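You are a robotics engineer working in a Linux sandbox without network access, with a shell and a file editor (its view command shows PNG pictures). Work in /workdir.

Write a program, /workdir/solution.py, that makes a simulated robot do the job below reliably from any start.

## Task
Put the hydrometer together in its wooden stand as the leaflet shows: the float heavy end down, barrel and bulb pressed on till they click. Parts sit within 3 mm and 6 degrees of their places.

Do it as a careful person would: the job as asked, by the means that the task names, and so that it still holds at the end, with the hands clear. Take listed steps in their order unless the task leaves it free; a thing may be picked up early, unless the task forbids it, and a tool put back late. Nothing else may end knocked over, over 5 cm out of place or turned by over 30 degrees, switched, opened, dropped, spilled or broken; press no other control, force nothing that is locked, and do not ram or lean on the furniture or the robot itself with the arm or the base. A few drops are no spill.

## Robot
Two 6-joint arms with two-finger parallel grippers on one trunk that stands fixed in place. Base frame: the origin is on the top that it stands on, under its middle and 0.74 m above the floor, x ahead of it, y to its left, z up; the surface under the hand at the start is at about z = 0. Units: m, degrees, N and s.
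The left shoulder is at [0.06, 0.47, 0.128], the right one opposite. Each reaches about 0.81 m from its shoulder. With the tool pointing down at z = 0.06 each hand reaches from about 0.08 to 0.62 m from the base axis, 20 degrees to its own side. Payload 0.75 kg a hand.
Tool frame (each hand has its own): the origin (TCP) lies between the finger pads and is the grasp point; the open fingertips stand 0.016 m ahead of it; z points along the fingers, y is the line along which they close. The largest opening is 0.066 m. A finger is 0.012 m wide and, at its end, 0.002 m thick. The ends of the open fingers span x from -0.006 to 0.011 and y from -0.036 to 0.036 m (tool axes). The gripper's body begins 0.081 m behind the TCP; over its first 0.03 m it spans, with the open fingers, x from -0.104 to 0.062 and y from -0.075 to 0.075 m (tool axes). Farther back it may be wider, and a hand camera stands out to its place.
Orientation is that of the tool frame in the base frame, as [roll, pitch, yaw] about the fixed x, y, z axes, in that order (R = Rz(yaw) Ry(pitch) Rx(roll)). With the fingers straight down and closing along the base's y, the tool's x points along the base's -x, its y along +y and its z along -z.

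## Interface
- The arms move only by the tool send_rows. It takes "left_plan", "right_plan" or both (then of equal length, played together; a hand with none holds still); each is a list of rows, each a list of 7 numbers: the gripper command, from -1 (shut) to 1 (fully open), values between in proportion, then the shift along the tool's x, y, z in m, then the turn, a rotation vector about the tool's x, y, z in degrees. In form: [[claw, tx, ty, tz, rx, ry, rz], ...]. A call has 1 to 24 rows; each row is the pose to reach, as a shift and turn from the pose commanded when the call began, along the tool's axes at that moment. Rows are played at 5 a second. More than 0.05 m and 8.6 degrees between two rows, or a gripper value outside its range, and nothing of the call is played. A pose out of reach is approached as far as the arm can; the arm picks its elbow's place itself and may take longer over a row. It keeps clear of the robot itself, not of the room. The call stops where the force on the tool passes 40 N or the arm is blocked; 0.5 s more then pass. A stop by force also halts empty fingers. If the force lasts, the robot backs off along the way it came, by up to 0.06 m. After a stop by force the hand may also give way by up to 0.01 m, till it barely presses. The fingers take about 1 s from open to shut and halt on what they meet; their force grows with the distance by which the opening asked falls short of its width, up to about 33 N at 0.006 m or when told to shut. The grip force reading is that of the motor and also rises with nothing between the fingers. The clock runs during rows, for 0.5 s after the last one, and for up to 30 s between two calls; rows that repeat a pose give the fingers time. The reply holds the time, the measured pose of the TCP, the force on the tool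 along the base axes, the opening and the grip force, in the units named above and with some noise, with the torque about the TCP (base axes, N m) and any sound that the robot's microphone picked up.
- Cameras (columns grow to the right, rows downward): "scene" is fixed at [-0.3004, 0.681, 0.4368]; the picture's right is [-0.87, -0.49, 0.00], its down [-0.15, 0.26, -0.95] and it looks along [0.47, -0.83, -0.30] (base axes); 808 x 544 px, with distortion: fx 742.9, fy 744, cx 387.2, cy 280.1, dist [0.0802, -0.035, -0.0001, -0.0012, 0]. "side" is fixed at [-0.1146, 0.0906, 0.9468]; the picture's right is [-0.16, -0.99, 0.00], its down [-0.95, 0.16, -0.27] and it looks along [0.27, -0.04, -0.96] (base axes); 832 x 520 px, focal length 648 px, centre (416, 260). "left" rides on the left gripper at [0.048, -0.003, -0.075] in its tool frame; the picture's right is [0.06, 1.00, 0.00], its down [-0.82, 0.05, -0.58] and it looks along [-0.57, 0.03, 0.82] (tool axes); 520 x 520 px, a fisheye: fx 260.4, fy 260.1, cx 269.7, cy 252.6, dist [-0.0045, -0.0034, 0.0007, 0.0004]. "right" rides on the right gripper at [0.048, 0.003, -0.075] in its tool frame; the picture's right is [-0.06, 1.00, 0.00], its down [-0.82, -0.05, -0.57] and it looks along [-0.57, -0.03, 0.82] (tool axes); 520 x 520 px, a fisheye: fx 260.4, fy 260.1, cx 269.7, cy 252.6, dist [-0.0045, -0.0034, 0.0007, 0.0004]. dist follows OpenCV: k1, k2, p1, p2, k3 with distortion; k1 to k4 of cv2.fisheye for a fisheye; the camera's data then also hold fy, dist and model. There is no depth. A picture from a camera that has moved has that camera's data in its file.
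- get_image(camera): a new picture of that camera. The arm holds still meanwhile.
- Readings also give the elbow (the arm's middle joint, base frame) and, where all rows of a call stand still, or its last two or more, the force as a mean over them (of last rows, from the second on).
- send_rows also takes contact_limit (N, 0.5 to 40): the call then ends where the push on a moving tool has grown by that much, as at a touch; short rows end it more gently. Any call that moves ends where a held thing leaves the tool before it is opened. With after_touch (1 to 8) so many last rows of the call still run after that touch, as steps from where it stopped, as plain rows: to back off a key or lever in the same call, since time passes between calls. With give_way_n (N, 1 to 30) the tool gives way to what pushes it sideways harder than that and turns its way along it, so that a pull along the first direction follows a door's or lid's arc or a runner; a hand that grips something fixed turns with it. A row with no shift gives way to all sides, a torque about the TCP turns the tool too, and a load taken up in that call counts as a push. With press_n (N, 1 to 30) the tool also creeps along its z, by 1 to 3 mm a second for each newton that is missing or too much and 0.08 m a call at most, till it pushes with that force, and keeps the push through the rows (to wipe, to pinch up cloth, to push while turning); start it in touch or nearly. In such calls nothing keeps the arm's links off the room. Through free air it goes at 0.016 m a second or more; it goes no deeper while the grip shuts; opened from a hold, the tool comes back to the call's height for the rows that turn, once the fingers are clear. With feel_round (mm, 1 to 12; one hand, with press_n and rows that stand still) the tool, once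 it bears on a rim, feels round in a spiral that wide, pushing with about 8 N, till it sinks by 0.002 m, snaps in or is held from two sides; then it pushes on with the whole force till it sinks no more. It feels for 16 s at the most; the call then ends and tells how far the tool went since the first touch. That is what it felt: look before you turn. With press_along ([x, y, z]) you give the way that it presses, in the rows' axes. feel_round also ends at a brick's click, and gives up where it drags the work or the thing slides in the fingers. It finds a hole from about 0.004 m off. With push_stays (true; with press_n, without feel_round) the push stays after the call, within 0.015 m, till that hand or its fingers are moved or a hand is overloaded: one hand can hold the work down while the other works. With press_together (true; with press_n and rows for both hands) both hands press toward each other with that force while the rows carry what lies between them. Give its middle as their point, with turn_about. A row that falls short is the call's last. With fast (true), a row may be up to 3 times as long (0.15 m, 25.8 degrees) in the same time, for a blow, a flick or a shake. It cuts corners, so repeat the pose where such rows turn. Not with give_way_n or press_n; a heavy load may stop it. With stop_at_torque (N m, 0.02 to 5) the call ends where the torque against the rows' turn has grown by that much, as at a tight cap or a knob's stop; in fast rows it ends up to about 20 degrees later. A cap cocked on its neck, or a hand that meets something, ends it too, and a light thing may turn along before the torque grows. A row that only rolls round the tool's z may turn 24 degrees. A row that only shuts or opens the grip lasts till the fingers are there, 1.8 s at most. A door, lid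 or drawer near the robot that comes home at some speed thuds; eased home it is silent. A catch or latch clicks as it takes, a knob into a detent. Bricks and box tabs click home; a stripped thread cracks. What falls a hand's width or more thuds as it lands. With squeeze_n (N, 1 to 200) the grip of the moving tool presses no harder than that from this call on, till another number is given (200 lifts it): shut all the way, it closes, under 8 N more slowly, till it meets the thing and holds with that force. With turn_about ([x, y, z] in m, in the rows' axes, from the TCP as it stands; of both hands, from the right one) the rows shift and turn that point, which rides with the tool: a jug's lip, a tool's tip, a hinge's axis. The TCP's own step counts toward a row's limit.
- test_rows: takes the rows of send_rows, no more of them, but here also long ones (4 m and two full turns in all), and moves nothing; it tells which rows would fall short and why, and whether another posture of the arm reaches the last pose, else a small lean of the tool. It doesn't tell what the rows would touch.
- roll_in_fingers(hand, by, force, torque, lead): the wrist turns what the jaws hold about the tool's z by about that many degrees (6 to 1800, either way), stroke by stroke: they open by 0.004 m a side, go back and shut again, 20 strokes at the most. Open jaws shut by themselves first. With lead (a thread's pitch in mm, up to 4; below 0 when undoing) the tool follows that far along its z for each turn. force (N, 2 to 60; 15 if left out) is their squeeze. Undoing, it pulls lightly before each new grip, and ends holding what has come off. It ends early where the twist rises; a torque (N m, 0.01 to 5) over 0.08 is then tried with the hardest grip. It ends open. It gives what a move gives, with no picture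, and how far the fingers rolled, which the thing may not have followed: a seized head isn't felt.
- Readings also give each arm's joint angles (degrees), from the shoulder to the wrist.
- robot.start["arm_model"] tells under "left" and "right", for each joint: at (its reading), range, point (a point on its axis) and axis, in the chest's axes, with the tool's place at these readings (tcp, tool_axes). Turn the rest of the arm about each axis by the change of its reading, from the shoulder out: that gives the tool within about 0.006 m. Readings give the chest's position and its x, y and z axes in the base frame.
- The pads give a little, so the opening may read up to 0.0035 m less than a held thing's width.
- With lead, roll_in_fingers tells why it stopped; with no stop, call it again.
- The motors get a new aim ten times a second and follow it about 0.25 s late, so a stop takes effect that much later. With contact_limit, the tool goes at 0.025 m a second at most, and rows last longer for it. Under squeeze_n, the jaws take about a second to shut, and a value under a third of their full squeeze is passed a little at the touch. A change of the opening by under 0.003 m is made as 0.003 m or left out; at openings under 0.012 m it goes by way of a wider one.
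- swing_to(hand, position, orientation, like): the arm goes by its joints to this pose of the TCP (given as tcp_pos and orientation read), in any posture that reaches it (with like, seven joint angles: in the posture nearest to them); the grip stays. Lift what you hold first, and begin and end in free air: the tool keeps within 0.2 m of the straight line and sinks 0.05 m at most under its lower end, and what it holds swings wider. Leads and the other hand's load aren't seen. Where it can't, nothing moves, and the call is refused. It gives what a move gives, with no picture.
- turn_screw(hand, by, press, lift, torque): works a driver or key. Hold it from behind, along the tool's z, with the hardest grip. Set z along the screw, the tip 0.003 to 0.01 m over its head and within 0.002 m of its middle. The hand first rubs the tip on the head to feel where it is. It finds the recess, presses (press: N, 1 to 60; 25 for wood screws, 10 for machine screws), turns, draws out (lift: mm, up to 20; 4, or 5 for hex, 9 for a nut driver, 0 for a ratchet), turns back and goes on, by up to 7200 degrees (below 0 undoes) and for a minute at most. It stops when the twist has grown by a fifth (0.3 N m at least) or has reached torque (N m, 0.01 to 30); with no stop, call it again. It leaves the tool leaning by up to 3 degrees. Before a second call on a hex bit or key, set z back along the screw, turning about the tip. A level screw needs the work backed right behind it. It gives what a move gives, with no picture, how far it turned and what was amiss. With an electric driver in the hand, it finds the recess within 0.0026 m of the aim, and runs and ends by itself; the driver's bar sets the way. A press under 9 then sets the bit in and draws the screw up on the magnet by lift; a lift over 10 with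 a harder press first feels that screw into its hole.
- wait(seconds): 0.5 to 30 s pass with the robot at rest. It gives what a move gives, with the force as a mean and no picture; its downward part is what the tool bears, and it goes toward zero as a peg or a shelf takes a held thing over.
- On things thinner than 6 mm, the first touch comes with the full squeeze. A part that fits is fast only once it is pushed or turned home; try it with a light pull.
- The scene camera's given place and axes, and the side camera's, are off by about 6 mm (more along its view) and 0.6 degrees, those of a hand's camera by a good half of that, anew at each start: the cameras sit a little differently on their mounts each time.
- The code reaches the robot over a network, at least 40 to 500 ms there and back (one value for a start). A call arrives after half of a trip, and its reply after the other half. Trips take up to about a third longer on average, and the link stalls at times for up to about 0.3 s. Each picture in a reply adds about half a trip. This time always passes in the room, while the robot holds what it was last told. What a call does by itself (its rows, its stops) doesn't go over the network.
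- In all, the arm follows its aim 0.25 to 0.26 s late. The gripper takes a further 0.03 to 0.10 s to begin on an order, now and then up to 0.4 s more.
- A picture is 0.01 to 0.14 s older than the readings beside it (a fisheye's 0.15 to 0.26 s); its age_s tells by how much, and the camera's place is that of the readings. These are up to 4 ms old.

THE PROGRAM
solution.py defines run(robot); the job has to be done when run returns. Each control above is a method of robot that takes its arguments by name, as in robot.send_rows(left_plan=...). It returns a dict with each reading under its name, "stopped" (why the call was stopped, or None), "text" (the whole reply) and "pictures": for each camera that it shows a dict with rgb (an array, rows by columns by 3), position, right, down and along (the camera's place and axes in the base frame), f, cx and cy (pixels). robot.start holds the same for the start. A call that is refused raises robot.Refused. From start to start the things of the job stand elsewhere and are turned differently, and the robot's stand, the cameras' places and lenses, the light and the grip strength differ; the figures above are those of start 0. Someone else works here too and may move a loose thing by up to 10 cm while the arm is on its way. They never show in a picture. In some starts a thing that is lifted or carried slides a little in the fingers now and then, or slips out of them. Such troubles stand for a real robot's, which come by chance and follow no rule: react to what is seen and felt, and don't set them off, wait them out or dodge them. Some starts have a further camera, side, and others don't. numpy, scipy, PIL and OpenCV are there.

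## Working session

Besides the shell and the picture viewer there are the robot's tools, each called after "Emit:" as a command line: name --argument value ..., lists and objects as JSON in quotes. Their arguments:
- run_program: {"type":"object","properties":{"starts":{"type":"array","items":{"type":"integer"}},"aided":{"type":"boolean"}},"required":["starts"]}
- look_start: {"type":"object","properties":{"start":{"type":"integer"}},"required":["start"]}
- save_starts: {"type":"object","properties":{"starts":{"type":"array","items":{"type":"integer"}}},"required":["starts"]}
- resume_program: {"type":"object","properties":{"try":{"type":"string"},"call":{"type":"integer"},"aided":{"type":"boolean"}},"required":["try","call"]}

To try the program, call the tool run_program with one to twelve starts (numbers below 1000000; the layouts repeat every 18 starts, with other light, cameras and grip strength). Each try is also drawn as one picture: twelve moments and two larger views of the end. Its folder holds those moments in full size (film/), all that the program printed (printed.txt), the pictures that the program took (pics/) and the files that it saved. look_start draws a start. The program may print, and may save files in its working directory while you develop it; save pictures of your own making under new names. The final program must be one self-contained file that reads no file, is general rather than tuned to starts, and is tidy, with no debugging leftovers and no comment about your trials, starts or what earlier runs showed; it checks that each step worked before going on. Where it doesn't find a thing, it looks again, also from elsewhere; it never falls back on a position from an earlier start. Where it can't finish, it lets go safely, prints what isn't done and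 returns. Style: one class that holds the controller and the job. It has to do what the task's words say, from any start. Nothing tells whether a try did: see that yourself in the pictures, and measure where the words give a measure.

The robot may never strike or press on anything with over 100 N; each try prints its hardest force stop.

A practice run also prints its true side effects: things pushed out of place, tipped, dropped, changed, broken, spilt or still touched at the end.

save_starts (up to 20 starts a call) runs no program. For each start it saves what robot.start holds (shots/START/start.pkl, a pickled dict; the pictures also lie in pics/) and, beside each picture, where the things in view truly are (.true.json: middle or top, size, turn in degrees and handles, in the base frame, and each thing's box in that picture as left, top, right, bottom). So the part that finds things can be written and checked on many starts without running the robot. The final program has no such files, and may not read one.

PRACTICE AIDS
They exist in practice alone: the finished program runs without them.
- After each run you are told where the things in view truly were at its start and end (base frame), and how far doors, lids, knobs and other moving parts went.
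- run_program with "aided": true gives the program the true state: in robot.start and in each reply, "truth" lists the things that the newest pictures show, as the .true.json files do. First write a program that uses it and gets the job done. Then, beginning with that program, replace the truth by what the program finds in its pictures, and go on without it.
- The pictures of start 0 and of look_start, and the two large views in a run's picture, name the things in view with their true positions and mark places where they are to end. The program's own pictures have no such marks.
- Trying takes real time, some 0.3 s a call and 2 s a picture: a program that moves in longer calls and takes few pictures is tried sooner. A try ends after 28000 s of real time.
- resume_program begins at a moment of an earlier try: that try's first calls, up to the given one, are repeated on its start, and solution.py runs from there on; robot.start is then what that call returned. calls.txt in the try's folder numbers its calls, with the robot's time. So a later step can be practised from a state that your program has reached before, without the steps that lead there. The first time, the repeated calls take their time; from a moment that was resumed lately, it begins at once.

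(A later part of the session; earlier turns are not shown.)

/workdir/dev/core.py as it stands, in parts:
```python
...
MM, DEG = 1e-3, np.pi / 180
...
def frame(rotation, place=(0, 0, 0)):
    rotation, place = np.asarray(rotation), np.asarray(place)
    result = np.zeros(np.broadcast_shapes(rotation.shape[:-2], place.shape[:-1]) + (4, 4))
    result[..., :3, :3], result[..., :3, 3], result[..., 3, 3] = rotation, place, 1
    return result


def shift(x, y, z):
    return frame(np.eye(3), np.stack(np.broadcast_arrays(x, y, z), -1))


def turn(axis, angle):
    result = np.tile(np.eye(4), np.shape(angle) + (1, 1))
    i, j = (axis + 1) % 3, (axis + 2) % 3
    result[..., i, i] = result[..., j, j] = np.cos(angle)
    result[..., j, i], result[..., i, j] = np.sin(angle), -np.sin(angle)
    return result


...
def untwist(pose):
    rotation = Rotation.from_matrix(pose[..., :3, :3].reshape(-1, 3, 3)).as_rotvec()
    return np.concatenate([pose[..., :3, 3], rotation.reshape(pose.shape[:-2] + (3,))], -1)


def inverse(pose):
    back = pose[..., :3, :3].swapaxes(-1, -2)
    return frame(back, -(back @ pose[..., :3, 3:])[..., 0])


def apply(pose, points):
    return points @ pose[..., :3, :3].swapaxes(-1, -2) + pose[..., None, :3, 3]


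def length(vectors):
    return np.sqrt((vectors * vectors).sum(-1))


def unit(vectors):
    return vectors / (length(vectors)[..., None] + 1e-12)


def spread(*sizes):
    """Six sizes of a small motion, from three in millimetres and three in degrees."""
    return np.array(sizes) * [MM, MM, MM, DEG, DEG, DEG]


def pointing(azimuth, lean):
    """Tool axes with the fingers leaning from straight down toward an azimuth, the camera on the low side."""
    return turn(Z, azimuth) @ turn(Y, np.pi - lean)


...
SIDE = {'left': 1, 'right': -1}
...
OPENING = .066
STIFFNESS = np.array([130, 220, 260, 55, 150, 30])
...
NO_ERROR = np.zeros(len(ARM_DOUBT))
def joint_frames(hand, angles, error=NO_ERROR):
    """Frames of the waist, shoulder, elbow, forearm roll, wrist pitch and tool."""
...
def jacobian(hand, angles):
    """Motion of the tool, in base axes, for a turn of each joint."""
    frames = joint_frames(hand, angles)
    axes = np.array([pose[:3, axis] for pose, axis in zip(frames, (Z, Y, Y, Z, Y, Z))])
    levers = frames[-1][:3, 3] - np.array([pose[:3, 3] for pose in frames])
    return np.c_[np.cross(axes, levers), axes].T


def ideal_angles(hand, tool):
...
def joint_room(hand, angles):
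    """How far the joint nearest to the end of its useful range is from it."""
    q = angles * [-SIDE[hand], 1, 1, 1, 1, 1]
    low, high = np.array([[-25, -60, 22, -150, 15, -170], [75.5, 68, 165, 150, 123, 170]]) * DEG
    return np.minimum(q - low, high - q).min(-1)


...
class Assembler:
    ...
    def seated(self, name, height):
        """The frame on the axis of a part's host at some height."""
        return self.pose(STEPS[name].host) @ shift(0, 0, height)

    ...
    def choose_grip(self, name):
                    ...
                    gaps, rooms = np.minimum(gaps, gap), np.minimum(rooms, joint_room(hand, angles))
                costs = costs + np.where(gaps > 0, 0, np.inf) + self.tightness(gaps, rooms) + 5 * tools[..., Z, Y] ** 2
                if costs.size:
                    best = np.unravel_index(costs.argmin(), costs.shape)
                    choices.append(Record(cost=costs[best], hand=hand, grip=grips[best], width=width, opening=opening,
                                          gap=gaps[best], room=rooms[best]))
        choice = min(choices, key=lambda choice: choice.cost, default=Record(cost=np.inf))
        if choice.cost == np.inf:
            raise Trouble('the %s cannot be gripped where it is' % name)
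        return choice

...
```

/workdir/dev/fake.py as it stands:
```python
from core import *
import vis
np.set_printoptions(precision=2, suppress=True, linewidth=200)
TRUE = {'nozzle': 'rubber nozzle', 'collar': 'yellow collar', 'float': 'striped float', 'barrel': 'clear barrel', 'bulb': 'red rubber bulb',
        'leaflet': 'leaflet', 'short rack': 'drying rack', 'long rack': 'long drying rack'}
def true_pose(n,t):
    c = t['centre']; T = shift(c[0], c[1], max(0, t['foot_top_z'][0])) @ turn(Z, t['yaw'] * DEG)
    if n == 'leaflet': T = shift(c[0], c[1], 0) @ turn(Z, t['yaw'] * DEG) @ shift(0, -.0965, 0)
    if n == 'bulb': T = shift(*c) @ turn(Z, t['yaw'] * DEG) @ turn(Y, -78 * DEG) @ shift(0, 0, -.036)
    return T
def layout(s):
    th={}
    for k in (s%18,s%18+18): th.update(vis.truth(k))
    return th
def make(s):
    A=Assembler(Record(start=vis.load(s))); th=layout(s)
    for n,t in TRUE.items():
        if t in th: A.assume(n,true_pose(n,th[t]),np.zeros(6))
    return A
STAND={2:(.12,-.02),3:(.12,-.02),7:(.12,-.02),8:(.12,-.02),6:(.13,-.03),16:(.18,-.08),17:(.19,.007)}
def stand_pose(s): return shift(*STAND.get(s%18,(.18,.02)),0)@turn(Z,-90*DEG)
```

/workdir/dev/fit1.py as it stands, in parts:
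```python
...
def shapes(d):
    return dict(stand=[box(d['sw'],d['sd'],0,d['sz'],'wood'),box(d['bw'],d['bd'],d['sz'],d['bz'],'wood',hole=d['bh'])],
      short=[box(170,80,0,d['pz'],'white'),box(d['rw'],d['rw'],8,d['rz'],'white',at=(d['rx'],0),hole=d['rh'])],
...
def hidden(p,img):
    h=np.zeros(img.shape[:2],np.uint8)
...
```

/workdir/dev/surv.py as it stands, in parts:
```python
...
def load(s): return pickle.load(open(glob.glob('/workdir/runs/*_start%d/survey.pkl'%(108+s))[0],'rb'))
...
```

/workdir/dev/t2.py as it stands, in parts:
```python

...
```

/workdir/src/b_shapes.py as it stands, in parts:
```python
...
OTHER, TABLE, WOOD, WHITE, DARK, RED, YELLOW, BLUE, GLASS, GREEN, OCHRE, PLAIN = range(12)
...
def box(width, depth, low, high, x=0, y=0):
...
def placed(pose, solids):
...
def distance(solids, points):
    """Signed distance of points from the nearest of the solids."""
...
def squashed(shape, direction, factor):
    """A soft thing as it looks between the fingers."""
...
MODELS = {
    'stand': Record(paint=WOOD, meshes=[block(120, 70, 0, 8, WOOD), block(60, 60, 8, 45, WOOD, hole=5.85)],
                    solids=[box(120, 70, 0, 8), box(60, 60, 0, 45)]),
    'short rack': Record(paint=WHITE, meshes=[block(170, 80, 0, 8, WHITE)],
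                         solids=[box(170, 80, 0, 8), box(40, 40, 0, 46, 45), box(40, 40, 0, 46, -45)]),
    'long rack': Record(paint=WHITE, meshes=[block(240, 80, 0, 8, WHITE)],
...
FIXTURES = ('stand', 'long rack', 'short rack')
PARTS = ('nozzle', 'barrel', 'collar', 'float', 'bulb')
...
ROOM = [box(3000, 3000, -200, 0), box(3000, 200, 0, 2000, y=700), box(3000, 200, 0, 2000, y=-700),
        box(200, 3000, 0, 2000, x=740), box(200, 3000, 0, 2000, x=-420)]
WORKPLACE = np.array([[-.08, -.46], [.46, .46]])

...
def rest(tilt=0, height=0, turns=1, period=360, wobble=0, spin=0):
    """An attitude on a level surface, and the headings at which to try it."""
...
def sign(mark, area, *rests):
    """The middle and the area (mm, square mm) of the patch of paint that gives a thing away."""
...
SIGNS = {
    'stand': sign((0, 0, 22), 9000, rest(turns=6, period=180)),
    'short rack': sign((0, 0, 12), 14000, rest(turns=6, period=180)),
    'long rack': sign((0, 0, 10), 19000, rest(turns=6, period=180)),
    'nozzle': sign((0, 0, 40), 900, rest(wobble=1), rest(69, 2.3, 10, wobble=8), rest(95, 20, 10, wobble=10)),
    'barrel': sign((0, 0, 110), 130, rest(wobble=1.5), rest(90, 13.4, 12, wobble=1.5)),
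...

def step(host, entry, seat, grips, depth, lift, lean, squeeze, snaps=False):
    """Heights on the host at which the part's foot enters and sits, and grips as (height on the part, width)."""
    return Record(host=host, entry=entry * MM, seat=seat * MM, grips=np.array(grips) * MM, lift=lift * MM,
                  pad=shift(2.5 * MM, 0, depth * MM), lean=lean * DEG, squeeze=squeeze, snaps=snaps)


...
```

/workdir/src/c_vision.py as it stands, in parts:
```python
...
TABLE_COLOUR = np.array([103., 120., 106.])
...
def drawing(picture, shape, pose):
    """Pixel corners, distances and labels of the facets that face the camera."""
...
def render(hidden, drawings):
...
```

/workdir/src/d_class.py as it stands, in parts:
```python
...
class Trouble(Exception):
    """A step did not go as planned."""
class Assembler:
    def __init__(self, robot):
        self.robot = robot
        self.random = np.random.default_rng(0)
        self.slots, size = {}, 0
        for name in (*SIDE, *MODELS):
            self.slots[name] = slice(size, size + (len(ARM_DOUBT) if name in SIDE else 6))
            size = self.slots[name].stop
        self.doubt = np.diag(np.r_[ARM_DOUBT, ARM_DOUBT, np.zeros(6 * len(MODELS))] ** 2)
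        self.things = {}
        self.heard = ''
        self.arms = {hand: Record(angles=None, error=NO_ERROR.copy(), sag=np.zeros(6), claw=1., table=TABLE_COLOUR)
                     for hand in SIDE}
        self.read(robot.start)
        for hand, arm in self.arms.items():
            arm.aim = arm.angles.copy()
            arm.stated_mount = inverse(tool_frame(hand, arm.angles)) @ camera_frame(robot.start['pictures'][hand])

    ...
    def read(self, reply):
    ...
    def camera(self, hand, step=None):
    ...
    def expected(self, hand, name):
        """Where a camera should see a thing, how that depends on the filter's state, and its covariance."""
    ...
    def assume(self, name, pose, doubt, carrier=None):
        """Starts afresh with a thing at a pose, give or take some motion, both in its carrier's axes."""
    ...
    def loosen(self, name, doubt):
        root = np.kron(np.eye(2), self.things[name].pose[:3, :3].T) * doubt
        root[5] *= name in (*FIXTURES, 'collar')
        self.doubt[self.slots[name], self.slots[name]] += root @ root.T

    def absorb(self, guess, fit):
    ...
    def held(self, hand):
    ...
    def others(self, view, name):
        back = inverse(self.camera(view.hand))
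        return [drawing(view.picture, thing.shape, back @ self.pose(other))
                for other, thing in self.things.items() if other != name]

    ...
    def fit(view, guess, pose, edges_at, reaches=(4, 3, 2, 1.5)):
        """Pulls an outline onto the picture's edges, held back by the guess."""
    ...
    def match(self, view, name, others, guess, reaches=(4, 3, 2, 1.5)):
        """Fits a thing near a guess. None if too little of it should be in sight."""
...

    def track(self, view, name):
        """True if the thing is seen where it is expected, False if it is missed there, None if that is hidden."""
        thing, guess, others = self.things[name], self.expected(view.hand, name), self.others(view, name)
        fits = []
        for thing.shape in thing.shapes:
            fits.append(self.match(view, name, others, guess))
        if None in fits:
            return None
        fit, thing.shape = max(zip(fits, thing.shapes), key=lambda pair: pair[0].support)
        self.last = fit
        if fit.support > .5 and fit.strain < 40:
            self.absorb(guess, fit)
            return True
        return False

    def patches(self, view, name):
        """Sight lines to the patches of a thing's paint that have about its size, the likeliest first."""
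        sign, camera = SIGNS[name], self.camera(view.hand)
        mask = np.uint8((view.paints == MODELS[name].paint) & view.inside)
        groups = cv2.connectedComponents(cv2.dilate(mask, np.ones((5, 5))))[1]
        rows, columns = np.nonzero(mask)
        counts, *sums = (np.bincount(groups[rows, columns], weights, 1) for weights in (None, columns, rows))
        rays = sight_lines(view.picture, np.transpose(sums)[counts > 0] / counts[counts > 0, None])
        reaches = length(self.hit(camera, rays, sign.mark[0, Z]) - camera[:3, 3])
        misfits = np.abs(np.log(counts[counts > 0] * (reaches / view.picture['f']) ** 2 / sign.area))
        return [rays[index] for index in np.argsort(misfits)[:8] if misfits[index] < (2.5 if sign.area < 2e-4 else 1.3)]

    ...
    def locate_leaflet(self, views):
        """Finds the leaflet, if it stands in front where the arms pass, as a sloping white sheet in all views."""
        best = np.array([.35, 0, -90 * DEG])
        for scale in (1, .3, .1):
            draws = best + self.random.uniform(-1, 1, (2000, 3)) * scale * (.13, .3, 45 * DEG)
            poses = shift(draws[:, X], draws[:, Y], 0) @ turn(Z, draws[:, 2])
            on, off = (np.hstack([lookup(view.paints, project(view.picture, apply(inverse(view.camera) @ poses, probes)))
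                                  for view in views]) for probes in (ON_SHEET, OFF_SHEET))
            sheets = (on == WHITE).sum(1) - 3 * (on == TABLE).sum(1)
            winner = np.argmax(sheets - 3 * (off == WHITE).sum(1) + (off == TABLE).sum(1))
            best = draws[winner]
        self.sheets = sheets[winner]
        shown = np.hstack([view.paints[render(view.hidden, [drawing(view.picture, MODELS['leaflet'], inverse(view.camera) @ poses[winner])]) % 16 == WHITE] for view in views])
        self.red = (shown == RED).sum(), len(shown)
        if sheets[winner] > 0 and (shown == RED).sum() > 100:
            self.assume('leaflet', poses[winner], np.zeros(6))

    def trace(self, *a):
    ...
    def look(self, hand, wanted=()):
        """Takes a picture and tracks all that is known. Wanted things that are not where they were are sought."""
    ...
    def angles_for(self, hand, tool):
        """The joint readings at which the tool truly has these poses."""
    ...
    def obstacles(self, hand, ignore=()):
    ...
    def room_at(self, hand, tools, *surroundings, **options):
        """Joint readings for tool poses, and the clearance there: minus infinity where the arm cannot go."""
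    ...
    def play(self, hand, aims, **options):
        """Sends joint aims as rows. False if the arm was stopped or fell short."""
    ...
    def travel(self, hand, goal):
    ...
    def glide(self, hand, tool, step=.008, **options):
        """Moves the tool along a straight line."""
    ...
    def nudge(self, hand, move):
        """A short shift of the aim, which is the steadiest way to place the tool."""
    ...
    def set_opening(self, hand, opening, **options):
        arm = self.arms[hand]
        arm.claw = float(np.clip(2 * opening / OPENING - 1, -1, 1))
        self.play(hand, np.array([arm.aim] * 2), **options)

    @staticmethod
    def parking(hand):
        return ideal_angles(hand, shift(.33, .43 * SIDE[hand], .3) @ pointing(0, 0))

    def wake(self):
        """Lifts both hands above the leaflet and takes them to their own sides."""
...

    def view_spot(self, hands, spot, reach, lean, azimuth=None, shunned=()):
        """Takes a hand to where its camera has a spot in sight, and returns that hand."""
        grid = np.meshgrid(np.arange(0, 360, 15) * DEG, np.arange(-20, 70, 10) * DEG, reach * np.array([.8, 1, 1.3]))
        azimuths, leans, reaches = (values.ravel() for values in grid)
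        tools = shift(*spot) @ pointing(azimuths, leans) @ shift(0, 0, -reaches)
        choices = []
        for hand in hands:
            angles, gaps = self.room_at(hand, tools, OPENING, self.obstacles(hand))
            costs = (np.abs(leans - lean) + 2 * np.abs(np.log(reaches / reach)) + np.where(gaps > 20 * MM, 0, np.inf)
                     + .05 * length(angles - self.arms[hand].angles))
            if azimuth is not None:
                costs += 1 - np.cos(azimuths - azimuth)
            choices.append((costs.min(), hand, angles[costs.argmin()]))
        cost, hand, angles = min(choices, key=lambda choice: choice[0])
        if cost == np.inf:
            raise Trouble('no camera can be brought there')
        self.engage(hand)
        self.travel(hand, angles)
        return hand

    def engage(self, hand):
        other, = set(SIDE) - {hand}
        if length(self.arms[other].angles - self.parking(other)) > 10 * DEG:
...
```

```bash
cd /workdir
python - <<'E'
p='/workdir/src/b_shapes.py'; s=open(p).read()
a=s.index("def step(host"); 
s=s[:a]+'''def step(host, entry, release, seat, grips, depth, lift, lean, squeeze):
    """Heights on the host at which the part's foot enters, is let go or pressed, and sits; grips as (height, width)."""
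    return Record(host=host, entry=entry * MM, release=release * MM, seat=seat * MM, grips=np.array(grips) * MM,
                  pad=shift(2.5 * MM, 0, depth * MM), lift=lift * MM, lean=lean * DEG, squeeze=squeeze)


STEPS = {
    'nozzle': step('stand', 45, 13, 10, [(43, 32)], 10, 30, 25, 8),
    'barrel': step('nozzle', 59, 57, 47, [(127, 22.6), (100, 26.6)], 10, 55, 20, 200),
    'collar': step('barrel', 135, 62, 0, [(9, 40), (11, 40)], 11, 30, 30, 3),
    'float': step('barrel', 135, 60, 12, [(87, 6)], 10, 45, 25, 15),
    'bulb': step('barrel', 135, 130, 120, [(45, 50)], 8, 35, 45, 200),
}
SOFT, SNAPPING = ('nozzle', 'collar', 'bulb'), ('barrel', 'bulb')
RACKS = {'barrel': 'short rack', 'float': 'long rack'}
SLIDE, WOBBLE = spread(5, 1.5, 5, 3, 10, 3), spread(.4, .4, .3, 1.5, 1.5, 0)
PECKS = np.array([(0, 0), (0, 0), (1, 0), (-1, 0), (0, 0), (0, .7), (0, -.7), (1.8, 0), (-1.8, 0), (0, 0)]) * MM
'''
s=s.replace("WORKPLACE = np.array","HEADROOM = box(3000, 3000, 0, 150)\nWORKPLACE = np.array")
open(p,'w').write(s)

p='/workdir/src/d_class.py'; s=open(p).read()
s=s.replace('''        root = np.kron(np.eye(2), self.things[name].pose[:3, :3].T) * doubt
        root[5] *= name in (*FIXTURES, 'collar')
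''','''        """Allows for motion of a thing: about the tool's origin if it is held, else about its own foot."""
        thing = self.things[name]
        root = np.kron(np.eye(2), thing.pose[:3, :3].T)
        if thing.carrier in SIDE:
            root[:3, 3:] = root[:3, :3] @ np.cross(np.eye(3), thing.pose[:3, 3]).T
        root *= doubt
        root[5] *= name in (*FIXTURES, 'collar')
''')
a=s.index("    def track(self, view, name):"); b=s.index("    def patches(self")
s=s[:a]+'''    def track(self, view, name):
        """True if the thing is seen where it is expected, False if it is missed there, None if that is hidden."""
        thing, others = self.things[name], self.others(view, name)
        for second_try in (False, True):
            guess, fits = self.expected(view.hand, name), []
            for thing.shape in thing.shapes:
                fits.append(self.match(view, name, others, guess))
            if None in fits:
                return None
            fit, thing.shape = max(zip(fits, thing.shapes), key=lambda pair: pair[0].support)
            self.trace(view, name, fit)
            if second_try or not thing.carrier or fit.support > .6 and fit.strain < 15:
                break
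            self.loosen(name, SLIDE if thing.carrier in SIDE else WOBBLE)
        if fit.support > .5 and fit.strain < 40:
            self.absorb(guess, fit)
            return True
        return False

'''+s[b:]
s=s.replace('''        back = inverse(self.camera(view.hand))
        return [drawing(view.picture, thing.shape, back @ self.pose(other))
                for other, thing in self.things.items() if other != name]''','''        """Drawings of all that may hide a thing."""
        back, clear = inverse(self.camera(view.hand)), (name, 'barrel') if name == 'float' else (name,)
        return [drawing(view.picture, thing.shape, back @ self.pose(other))
                for other, thing in self.things.items() if other not in clear]''')
s=s.replace("        return [rays[index] for index in np.argsort(misfits)[:8] if misfits[index] < (2.5 if sign.area < 2e-4 else 1.3)]",
"""        likely = (misfits < (2.5 if name in RACKS else 1.3)) & (reaches < (.48 if name in PARTS else .58))
        return rays[likely][np.argsort(misfits[likely])[:6]]""")
s=s.replace('''        self.sheets = sheets[winner]
        shown = np.hstack([view.paints[render(view.hidden, [drawing(view.picture, MODELS['leaflet'], inverse(view.camera) @ poses[winner])]) % 16 == WHITE] for view in views])
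        self.red = (shown == RED).sum(), len(shown)
        if sheets[winner] > 0 and (shown == RED).sum() > 100:
''','''        print_colour = 0
        for view in views:
            labels = render(view.hidden, [drawing(view.picture, MODELS['leaflet'], inverse(view.camera) @ poses[winner])])
            print_colour += ((labels % 16 == WHITE) & (view.paints == RED)).sum()
        if sheets[winner] > 0 and print_colour > 100:
''')
s=s.replace("    def view_spot(self, hands, spot, reach, lean, azimuth=None, shunned=()):","    def view_spot(self, hands, spot, reach, lean, azimuth=None):")
s=s.replace("self.room_at(hand, tools, OPENING, self.obstacles(hand))","self.room_at(hand, tools, OPENING, self.obstacles(hand) + [HEADROOM])")
s=s.replace('''        self.engage(hand)
        self.travel(hand, angles)
        return hand
''','''        self.engage(hand)
        self.travel(hand, angles)
        if self.arms[hand].claw < 1 and not self.held(hand):
            self.set_opening(hand, OPENING)
        return hand
''')
s=s.replace('''        arm.claw = float(np.clip(2 * opening / OPENING - 1, -1, 1))
        self.play(hand, np.array([arm.aim] * 2), **options)
''','''        arm.claw = float(np.clip(2 * opening / OPENING - 1, -1, 1))
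        for _ in range(5):
            before = arm.opening
            self.play(hand, np.array([arm.aim] * 2), **options)
            if min(abs(arm.opening - before), abs(arm.opening - opening) / 10) < .3 * MM:
                break
''')
open(p,'w').write(s)
E
cat > src/e_job.py <<'E'

    # ------------------------------------------------------------ finding things

    def survey(self):
        views = []
        for hand, side in SIDE.items():
            for x, y, azimuth in ((.19, .25, -90), (.19, .04, -90), (.2, .15, 0)):
                self.view_spot([hand], (x, y * side, 0), .27, 0, azimuth * side * DEG)
                views.append(self.look(hand, [name for name in SIGNS if name not in RACKS]))
        self.locate_leaflet(views)
        for name in ('stand', *PARTS):
            if name not in self.things:
                self.find(name)

    def forget(self, name):
        if name in self.things:
            self.last_seen[name] = self.pose(name)[:3, 3] * (1, 1, 0)
            del self.things[name]

    def find(self, name):
        """Looks for a thing where it is likeliest to be, and then all over the workplace."""
        self.forget(name)
        likely = [self.last_seen[name]] if name in self.last_seen else []
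        if RACKS.get(name) in self.things:
            likely.append(self.pose(RACKS[name])[:3, 3] + (0, 0, .08))
        grid = np.array([(x, y, 0) for x in (.04, .19, .34) for y in np.linspace(-.34, .34, 5)])
        grid = grid[np.argsort(length(grid - (likely or grid)[0]))]
        for count, spot in enumerate([*likely, *likely, *likely, *grid, *grid]):
            azimuth = (180 + 70 * (0, 1, -1)[count % 3]) * DEG
            hand = self.view_spot(SIDE, spot, .16 if name in RACKS else .2, 30 * DEG, azimuth)
            if self.look(hand, [name]).seen[name]:
                return
        raise Trouble('the %s is nowhere to be seen' % name)

    # ------------------------------------------------------------ choosing a grip

    def seated(self, name, height):
        """The frame on the axis of a part's host at some height."""
        return self.pose(STEPS[name].host) @ shift(0, 0, height)

    @staticmethod
    def tightness(gaps, rooms):
        return np.where(gaps > 0, 0, np.inf) + 3 * (np.exp(-np.abs(gaps) / (5 * MM)) + np.exp(-np.abs(rooms) / (2 * DEG)))

    def way_costs(self, hand, ways, *surroundings, **options):
        """How awkward it is to pass through each of some sequences of tool poses (the first axis runs along them)."""
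        gaps, rooms = np.full(ways.shape[1:-2], np.inf), np.full(ways.shape[1:-2], np.inf)
        for tools in ways:
            left = gaps > 0
            angles, gap = self.room_at(hand, tools[left], *surroundings, **options)
            gaps[left], rooms[left] = np.minimum(gaps[left], gap), np.minimum(rooms[left], joint_room(hand, angles))
        return self.tightness(gaps, rooms)

    def place_options(self, hand, name, grips, opening):
        """For each grip (the tool in the part's axes), the best turn about the host's axis, and what that costs."""
        task, turns = STEPS[name], turn(Z, np.arange(0, 360, 10) * DEG)
        heights = task.seat if name in SNAPPING else task.release, task.entry + 25 * MM
        ways = np.array([self.seated(name, height) @ turns @ grips[:, None] for height in heights])
        costs = self.way_costs(hand, ways, opening, self.obstacles(hand, (name,)), finger_solids=ROOM)
        forearm = joint_frames(hand, ideal_angles(hand, ways[0]))[3]
        levers = np.cross(ways[0, ..., :3, 3] - forearm[..., :3, 3], (0, 0, 1))
        costs += np.abs((levers * forearm[..., :3, Z]).sum(-1)) * (12 if name in SNAPPING else 3)
        return turns[costs.argmin(1)], costs.min(1)

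    def spins(self, name, pose):
        """Turns about a part's axis at which the fingers may close on it."""
        if name == 'collar':
            return turn(Z, np.arange(0, 360, 60) * DEG)
        return turn(Z, np.arctan2(pose[Z, Y], pose[Z, X]) + np.arange(0, 360, 10) * DEG)

    def choose_grip(self, name, pose, direct=True):
        """The hand and grip that best suit where the part lies and, if direct, also where it has to go."""
        task, choice = STEPS[name], Record(cost=np.inf)
        leans = (np.arange(0, 105, 5) if direct else np.arange(-150, 151, 10)) * DEG
        for hand in SIDE:
            solids = self.obstacles(hand, (name,))
            for rank, (height, width) in enumerate(task.grips):
                for opening in np.minimum(width + np.array([20, 10]) * MM, OPENING):
                    grips = shift(0, 0, height) @ pointing(0, leans) @ inverse(task.pad)
                    costs = np.abs(leans - task.lean) * (2 if direct else .3) + .3 * rank + (opening < width + 12 * MM)
                    if direct:
                        costs += self.place_options(hand, name, grips, opening)[1]
                    hopeful = costs < choice.cost
                    grips, costs = self.spins(name, pose) @ grips[hopeful, None], costs[hopeful, None]
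                    tools = pose @ grips
                    ways = np.array([tools, tools @ shift(0, 0, -.02), tools @ shift(0, 0, -.05),
                                     shift(0, 0, task.lift) @ tools])
                    costs = costs + 5 * tools[..., Z, Y] ** 2 + self.way_costs(
                        hand, ways, opening, solids + placed(pose, MODELS[name].solids), finger_solids=solids)
                    if costs.size and costs.min() < choice.cost:
                        best = np.unravel_index(costs.argmin(), costs.shape)
                        choice = Record(cost=costs[best], hand=hand, grip=grips[best], width=width, opening=opening)
        return choice

    # ------------------------------------------------------------ taking and leaving a part

    def hover(self, name):
        """Brings an open hand before a part and makes sure that the part is still as it was. Returns the grip."""
        for _ in range(6):
            if name not in self.things:
                self.find(name)
            thing, pose = self.things[name], self.pose(name)
            choice = self.choose_grip(name, pose)
            if choice.cost > AWKWARD:
                choice = min(choice, self.choose_grip(name, pose, False), key=lambda one: one.cost + 4 * (one is not choice))
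            if choice.cost == np.inf:
                self.forget(name)
                continue
            self.engage(choice.hand)
            self.set_opening(choice.hand, choice.opening)
            self.travel(choice.hand, self.angles_for(choice.hand, pose @ choice.grip @ shift(0, 0, -.05)))
            if not self.look(choice.hand, [name]).seen[name]:
                self.forget(name)
            elif self.things[name] is thing and np.abs(untwist(inverse(pose) @ self.pose(name))[3:]).max() < 8 * DEG:
                return choice
        raise Trouble('the %s cannot be gripped where it is' % name)

    def grasp(self, name, squeeze):
        choice = self.hover(name)
        hand, arm = choice.hand, self.arms[choice.hand]
        self.glide(hand, self.pose(name) @ choice.grip @ shift(0, 0, -.02))
        if self.look(hand).seen[name] is False:
            raise Trouble('the %s has moved' % name)
        for _ in range(4):
            miss = (self.pose(name) @ choice.grip - self.pose(hand))[:3, 3]
            if length(miss) < MM:
                break
            self.nudge(hand, miss if length(miss) < 6 * MM else miss * .8)
        if self.look(hand).seen[name] is False:
            raise Trouble('the %s has moved' % name)
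        arm.wide = choice.opening
        self.set_opening(hand, 0, squeeze_n=squeeze)
        if not .55 * choice.width < arm.opening < choice.width + 5 * MM:
            raise Trouble('the fingers did not close on the %s' % name)
        part = inverse(self.pose(hand)) @ self.pose(name)
        self.assume(name, part, spread(1, 2, 1, 2, 2, 2), hand)
        arm.shut = arm.opening
        if name in SOFT:
            self.things[name].shapes.append(squashed(MODELS[name], part[Y, :3], min(1, (arm.shut + MM) / choice.width)))
        return hand

    def check_hold(self, hand, name):
        """Measures anew how a part sits in the fingers, and how its host stands."""
        if self.arms[hand].opening < .6 * self.arms[hand].shut:
            raise Trouble('the %s has slipped out' % name)
        if self.look(hand).seen[name] is False:
            raise Trouble('the %s is not seen in the fingers' % name)

    def pick(self, name):
        hand = self.grasp(name, STEPS[name].squeeze)
        self.glide(hand, shift(0, 0, STEPS[name].lift) @ self.pose(hand), .005)
        self.loosen(name, spread(.5, .5, .5, 1, 2, 1))
        self.check_hold(hand, name)
        return hand

    def let_go(self, hand):
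        """Opens the fingers and draws them back. What they held is taken to stay about where it was."""
        name = self.held(hand)
        if name:
            self.assume(name, self.pose(name), spread(3, 3, 3, 4, 4, 4))
        self.set_opening(hand, self.arms[hand].wide)
        self.glide(hand, self.pose(hand) @ shift(0, 0, -.06))

    def set_down(self, hand, name):
        """Lays the held part on a free spot, so that it can be taken with a better grip."""
        grip, solids = inverse(self.things[name].pose), self.obstacles(hand)
        spots = np.array([(x, y * SIDE[hand], 0) for x in np.arange(.1, .33, .03) for y in np.arange(0, .33, .03)])
        spots = spots[np.argsort(-distance(solids[1:], spots + (0, 0, 5 * MM)))[:24]]
        rests = np.array([rest.poses[0] for rest in SIGNS[name].rests if rest.wobble < 5 or name == 'nozzle'])
        rests = (rests[:, None] @ turn(Z, np.arange(0, 360, 5) * DEG)).reshape(-1, 4, 4)
        rests = rests[np.abs((rests @ grip)[:, Z, Y]) < .35]
        rests = rests[np.argsort((rests @ grip)[:, Z, Z])[:6]]
        middle = np.array([[0, 0, SIGNS[name].mark[0, Z] / (2 if name in RACKS else 1)]])
        rests = shift(*(apply(rests, middle)[:, 0] * (-1, -1, 0)).T) @ rests
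        poses = shift(*spots.T)[:, None, None] @ turn(Z, np.arange(0, 360, 20) * DEG)[:, None] @ rests
        poses = poses.reshape(-1, 4, 4)
        ways = np.array([poses @ grip, shift(0, 0, .04) @ poses @ grip, poses @ grip @ shift(0, 0, -.06)])
        costs = self.way_costs(hand, ways, self.arms[hand].wide, solids) + self.random.random(len(poses))
        best = Record(cost=np.inf)
        for index in np.argsort(costs)[:min(20, np.isfinite(costs).sum())]:
            cost = costs[index] + min(self.choose_grip(name, poses[index]).cost, 20)
            if cost < best.cost:
                best = Record(cost=cost, pose=poses[index])
            if cost < 3.5:
                break
        if best.cost == np.inf:
            raise Trouble('there is no place to put the %s down' % name)
        self.travel(hand, self.angles_for(hand, shift(0, 0, .04) @ best.pose @ grip))
        self.look(hand)
        self.glide(hand, shift(0, 0, 10 * MM) @ best.pose @ inverse(self.things[name].pose))
        self.lower(hand, name, best.pose, -2 * MM)
        self.let_go(hand)
        self.look(hand, [name])

    # ------------------------------------------------------------ putting a part in its place

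    def aligned(self, name, seat):
        """The tool's pose that has the held part's axis on that of a frame, with its foot at the origin."""
        part = self.pose(name)
        swing = Rotation.align_vectors([seat[:3, Z]], [part[:3, Z]])[0].as_matrix()
        return frame(swing @ part[:3, :3], seat[:3, 3]) @ inverse(self.things[name].pose)

    def foot(self, name, axis):
        return (inverse(axis) @ self.pose(name))[:3, 3]

    def lower(self, hand, name, axis, end, stride=2 * MM):
        """Lowers the held part step by step, steering its foot along a frame's z axis. False if it meets something."""
        arm, foot = self.arms[hand], self.foot(name, axis)
        behind, free = 0, np.inf
        while foot[Z] > end:
            drop = min(stride, max(foot[Z] - end, 2 * MM))
            self.nudge(hand, axis[:3, :3] @ np.r_[-foot[:2], -drop])
            before, foot = foot, self.foot(name, axis)
            behind = max(0, behind + drop - before[Z] + foot[Z])
            if before[Z] - foot[Z] > .7 * drop:
                behind, free = behind / 2, arm.force[Z]
            if behind > 9 * MM or behind > 3.5 * MM and arm.force[Z] > free + 3.5:
                return False
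        return True

    def shaken(self):
        """A touch may have tilted what already stands in the stand."""
        for name, thing in self.things.items():
            if thing.carrier in MODELS:
                self.loosen(name, WOBBLE * (.3 if name == 'nozzle' else 1))

    def enter(self, hand, name):
        """Brings the held part's foot into its host. After each touch on the rim it lifts, looks and aims anew."""
        task = STEPS[name]
        for offset in PECKS:
            self.glide(hand, self.aligned(name, self.seated(name, task.entry + 14 * MM)))
            for end in (task.entry + 5 * MM, max(task.release, task.entry - 5 * MM)):
                self.check_hold(hand, name)
                outward = unit((inverse(self.seated(name, 0)) @ self.camera(hand))[:2, 3])
                axis = self.seated(name, 0) @ turn(Z, np.arctan2(outward[Y], outward[X])) @ shift(*offset, 0)
                if not self.lower(hand, name, axis, end):
                    break
            else:
                return
            self.shaken()
        raise Trouble('the %s does not go in' % name)

    def press(self, hand, name):
        """Pushes harder and harder until the joint clicks, each joint aimed so that the push stays straight."""
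        arm, seat = self.arms[hand], self.seated(name, STEPS[name].seat)
        goal = self.angles_for(hand, self.aligned(name, seat))
        eased, free = goal + arm.sag, arm.force[Z]
        for force in range(-3, 31, 3):
            aim = eased - jacobian(hand, goal)[Z] * force / STIFFNESS
            pushed = self.play(hand, np.linspace(arm.aim, aim, 4)[[1, 2, 3, 3]])
            if 'snap' in self.heard or not pushed or self.foot(name, seat)[Z] < -4 * MM or arm.force[Z] > 33:
                break
        self.play(hand, np.linspace(arm.aim, arm.angles + arm.sag, 3)[[1, 2, 2]])
        return 'snap' in self.heard

    def insert(self, hand, name):
        task, grip = STEPS[name], inverse(self.things[name].pose)
        spins, costs = self.place_options(hand, name, grip[None], self.arms[hand].wide)
        if costs[0] == np.inf:
            return self.set_down(hand, name)
        self.travel(hand, self.angles_for(hand, self.seated(name, task.entry + 25 * MM) @ spins[0] @ grip))
        self.check_hold(hand, name)
        self.heard = ''
        self.enter(hand, name)
        if name not in SNAPPING:
            self.lower(hand, name, self.seated(name, 0), task.release, 5 * MM)
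        elif not self.press(hand, name):
            raise Trouble('the %s did not click' % name)
        self.let_go(hand)
        self.shaken()
        self.confirm(hand, name)

    def confirm(self, hand, name):
        """Checks, from elsewhere too if need be, that a part sits in its place. If not, it counts as loose again."""
        task, left = STEPS[name], self.things[name].pose
        seat = self.seated(name, task.seat)
        spin = np.arctan2(*(inverse(seat) @ left)[[Y, X], X])
        self.assume(name, shift(0, 0, task.seat) @ turn(Z, spin), spread(1, 1, 1, 1.5, 1.5, 20), task.host)
        for azimuth in (None, 150 * DEG, 210 * DEG, 180 * DEG):
            if azimuth:
                hand = self.view_spot(SIDE, apply(seat, SIGNS[name].mark)[0], .13, 50 * DEG, azimuth)
            if self.look(hand).seen[name] and abs(self.foot(name, self.seated(name, task.seat))[Z]) < 3 * MM:
                self.done.append(name)
                return
        self.assume(name, left, spread(2, 2, 15, 3, 3, 10))
        raise Trouble('the %s is not seen in its place' % name)

    # ------------------------------------------------------------ the job

    def recover(self):
        """After trouble: frees the hands from wherever they are. A part that is still held is kept."""
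        for hand, arm in self.arms.items():
            name = self.held(hand)
            if name:
                self.set_opening(hand, 0)
                if arm.opening < .6 * arm.shut:
                    self.forget(name)
                    self.set_opening(hand, arm.wide)
                else:
                    foot = self.foot(name, self.seated(name, STEPS[name].entry))
                    rise = max(-foot[Z] if length(foot[:2]) < 15 * MM else 0, 0) + 20 * MM
                    self.glide(hand, shift(0, 0, rise) @ self.pose(hand), .005)
            elif self.pose(hand)[Z, 3] < .27:
                self.let_go(hand)
        self.shaken()

    def mount(self, name):
        troubled = False
        for _ in range(10):
            try:
                if troubled:
                    troubled = False
                    self.recover()
                holder = self.things[name].carrier if name in self.things else None
                self.insert(holder or self.pick(name), name)
                if name in self.done:
                    return
            except (Trouble, self.robot.Refused) as trouble:
                print('Trying again:', trouble)
                troubled = True
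        raise Trouble('the %s could not be put in' % name)

    def work(self):
        try:
            self.wake()
            self.survey()
            for name in PARTS:
                self.mount(name)
        except (Trouble, self.robot.Refused) as trouble:
            print('Giving up:', trouble)
        for hand in SIDE:
            self.travel(hand, self.parking(hand))
        missing = [name for name in PARTS if name not in self.done]
        print('Not in place: ' + ', '.join(missing) if missing else 'The hydrometer is assembled.')
E
python - <<'E'
p='/workdir/src/d_class.py'; s=open(p).read()
s=s.replace('''        self.things = {}
        self.heard = ''
        self.arms = {hand: Record(angles=None, error=NO_ERROR.copy(), sag=np.zeros(6), claw=1., table=TABLE_COLOUR)
                     for hand in SIDE}''','''        self.things, self.last_seen, self.done, self.heard = {}, {}, [], ''
        self.arms = {hand: Record(angles=None, error=NO_ERROR.copy(), sag=np.zeros(6), claw=1., wide=OPENING,
                                  table=TABLE_COLOUR) for hand in SIDE}''')
open(p,'w').write(s)
p='/workdir/src/b_shapes.py'; s=open(p).read()
s+="AWKWARD = 7\n"
open(p,'w').write(s)
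E
cat > dev/plan2.py <<'E'
from fake import *; import time,sys,pickle
def state(s):
    A=make(s); true=dict(A.things); th,arms,D=pickle.load(open('/workdir/v/state%d.pkl'%s,'rb'))
    A.things,A.arms,A.doubt=th,arms,D
    for n,r in RACKS.items():
        d=A.pose(r)[:3,3]-true[r].pose[:3,3]; A.assume(n,shift(*d)@true[n].pose,np.zeros(6))
    for h in SIDE: A.arms[h].angles=A.parking(h); A.arms[h].wide=.066
    return A
if __name__=='__main__':
  for s in map(int,sys.argv[1:]) if sys.argv[1:] else range(18):
    A=state(s); out=[]; t=time.process_time()
    for n in PARTS:
        for direct in (True,False):
            c=A.choose_grip(n,A.pose(n),direct)
            if c.cost<np.inf:
                T=A.pose(n)@c.grip
                out.append('%s%s %s c%.1f l%3.0f az%4.0f o%2.0f'%('' if direct else 'IND ',n[:3],c.hand[0],c.cost,np.degrees(np.arccos(-c.grip[2,2])),np.degrees(np.arctan2(T[1,2],T[0,2])),(c.opening-c.width)/MM))
                if c.cost<AWKWARD: break
            elif not direct: out.append('%s FAIL'%n)
        A.assume(n,shift(0,0,STEPS[n].seat),np.zeros(6),STEPS[n].host)
    print(s,' | '.join(out),'%.1fs'%(time.process_time()-t))
E
python dev/build.py rec.py t2.py; cd dev; python plan2.py
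```

```text
0 noz l c0.9 l 35 az-169 o20 | bar l c0.7 l 20 az-166 o20 | col r c2.9 l 35 az 145 o20 | flo r c0.3 l 25 az 150 o20 | bul r c1.3 l 50 az  76 o16 1.6s
1 noz l c0.2 l 25 az-151 o20 | bar l c0.7 l 20 az 162 o20 | collar FAIL | flo r c0.3 l 25 az 150 o20 | bul r c2.6 l 50 az 144 o16 1.3s
2 noz r c0.5 l 25 az 152 o20 | bar r c2.0 l 40 az-159 o20 | collar FAIL | flo l c0.9 l 35 az-148 o20 | bul l c2.4 l 65 az  13 o16 1.0s
3 noz r c0.6 l 30 az 146 o20 | bar r c1.6 l 25 az-179 o20 | col l c2.1 l 35 az  79 o20 | flo r c0.9 l 35 az 140 o20 | IND bul l c1.7 l120 az-156 o16 1.0s
4 noz r c0.9 l 30 az 127 o20 | bar l c0.9 l 20 az 163 o20 | col r c2.7 l 30 az-160 o20 | flo r c0.3 l 25 az 134 o20 | bulb FAIL 1.3s
5 noz l c0.4 l 25 az-163 o20 | bar l c1.8 l 40 az 150 o20 | col r c2.5 l 35 az 125 o20 | flo r c0.3 l 25 az 138 o20 | bul r c2.2 l 80 az  25 o16 1.4s
6 noz r c0.6 l 30 az 154 o20 | bar l c1.9 l 30 az 150 o20 | collar FAIL | flo r c0.6 l 30 az 155 o20 | IND bul r c1.9 l110 az-152 o16 1.0s
7 noz r c0.8 l 35 az 154 o20 | bar r c2.3 l 40 az-162 o20 | col r c1.7 l 30 az-173 o20 | flo l c1.1 l 40 az-160 o20 | bul l c1.7 l 45 az 125 o16 0.9s
8 noz r c0.6 l 30 az 161 o20 | bar r c2.4 l 50 az-170 o20 | col l c3.3 l 35 az 174 o20 | flo l c1.0 l 35 az-150 o20 | bul l c7.8 l 65 az 177 o10 | IND bul l c6.6 l 70 az 167 o10 1.0s
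9 noz l c1.0 l 35 az-166 o20 | bar l c0.7 l 20 az 155 o20 | col r c2.5 l 25 az 134 o20 | flo r c0.3 l 25 az 152 o20 | bul r c1.3 l 50 az-175 o16 1.2s
10 noz l c1.3 l 50 az-179 o20 | bar l c1.0 l 25 az 172 o20 | col r c2.4 l 30 az  97 o20 | flo r c0.3 l 25 az 150 o20 | IND bul r c2.6 l120 az 150 o16 1.0s
11 noz l c0.3 l 25 az-161 o20 | bar l c1.3 l 40 az-172 o20 | col r c2.5 l 30 az 106 o20 | flo r c0.3 l 25 az 150 o20 | bul r c7.2 l100 az 155 o16 | IND bul r c1.5 l120 az 126 o16 1.3s
12 noz l c0.7 l 35 az 158 o20 | bar l c0.7 l 20 az-166 o20 | col r c4.6 l 10 az  75 o20 | flo r c0.3 l 25 az 149 o20 | bul r c1.6 l 60 az   3 o16 1.4s
13 noz l c0.2 l 25 az-139 o20 | bar l c1.6 l 40 az 162 o20 | col r c1.9 l 30 az 176 o20 | flo r c0.3 l 25 az 140 o20 | bul r c2.0 l 55 az-147 o16 1.4s
14 noz l c0.6 l 30 az-166 o20 | bar l c0.7 l 20 az 175 o20 | col r c2.5 l 30 az 133 o20 | flo r c0.3 l 25 az 137 o20 | bul r c1.6 l 50 az 176 o16 1.5s
15 noz r c2.7 l 35 az 170 o20 | bar l c1.0 l 25 az 179 o20 | col r c2.8 l 20 az  41 o20 | flo r c0.3 l 25 az 150 o20 | bul r c5.4 l 45 az 145 o16 1.4s
16 noz l c0.8 l 35 az-128 o20 | bar l c1.3 l 20 az-141 o20 | col r c2.1 l 30 az -63 o20 | flo r c0.2 l 25 az 124 o20 | IND bul r c2.9 l110 az-155 o16 1.8s
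17 noz l c0.2 l 25 az-135 o20 | bar l c1.5 l 45 az 162 o20 | col r c4.5 l 50 az-168 o20 | flo r c0.3 l 25 az 143 o20 | bul r c6.2 l 35 az 115 o10 1.7s
```

```bash
cd /workdir && ls src dev && wc -l src/*.py
```

```text
dev:
__pycache__
an1.py
an2.py
basic.py
build.py
col.py
collect.py
core.py
det1.py
det2.py
fake.py
fing.py
fing2.py
fing3.py
fit1.py
fit2.py
glass.py
kid.py
kid2.py
kin.py
plan1.py
plan2.py
plot.py
prof.py
rec.py
settle.py
sheet.py
stands.py
stiff.py
surv.py
t1.py
t2.py
vis.py

src:
a_geometry.py
b_shapes.py
c_vision.py
d_class.py
e_job.py
  158 src/a_geometry.py
  165 src/b_shapes.py
  175 src/c_vision.py
  540 src/d_class.py
  334 src/e_job.py
 1372 total
```

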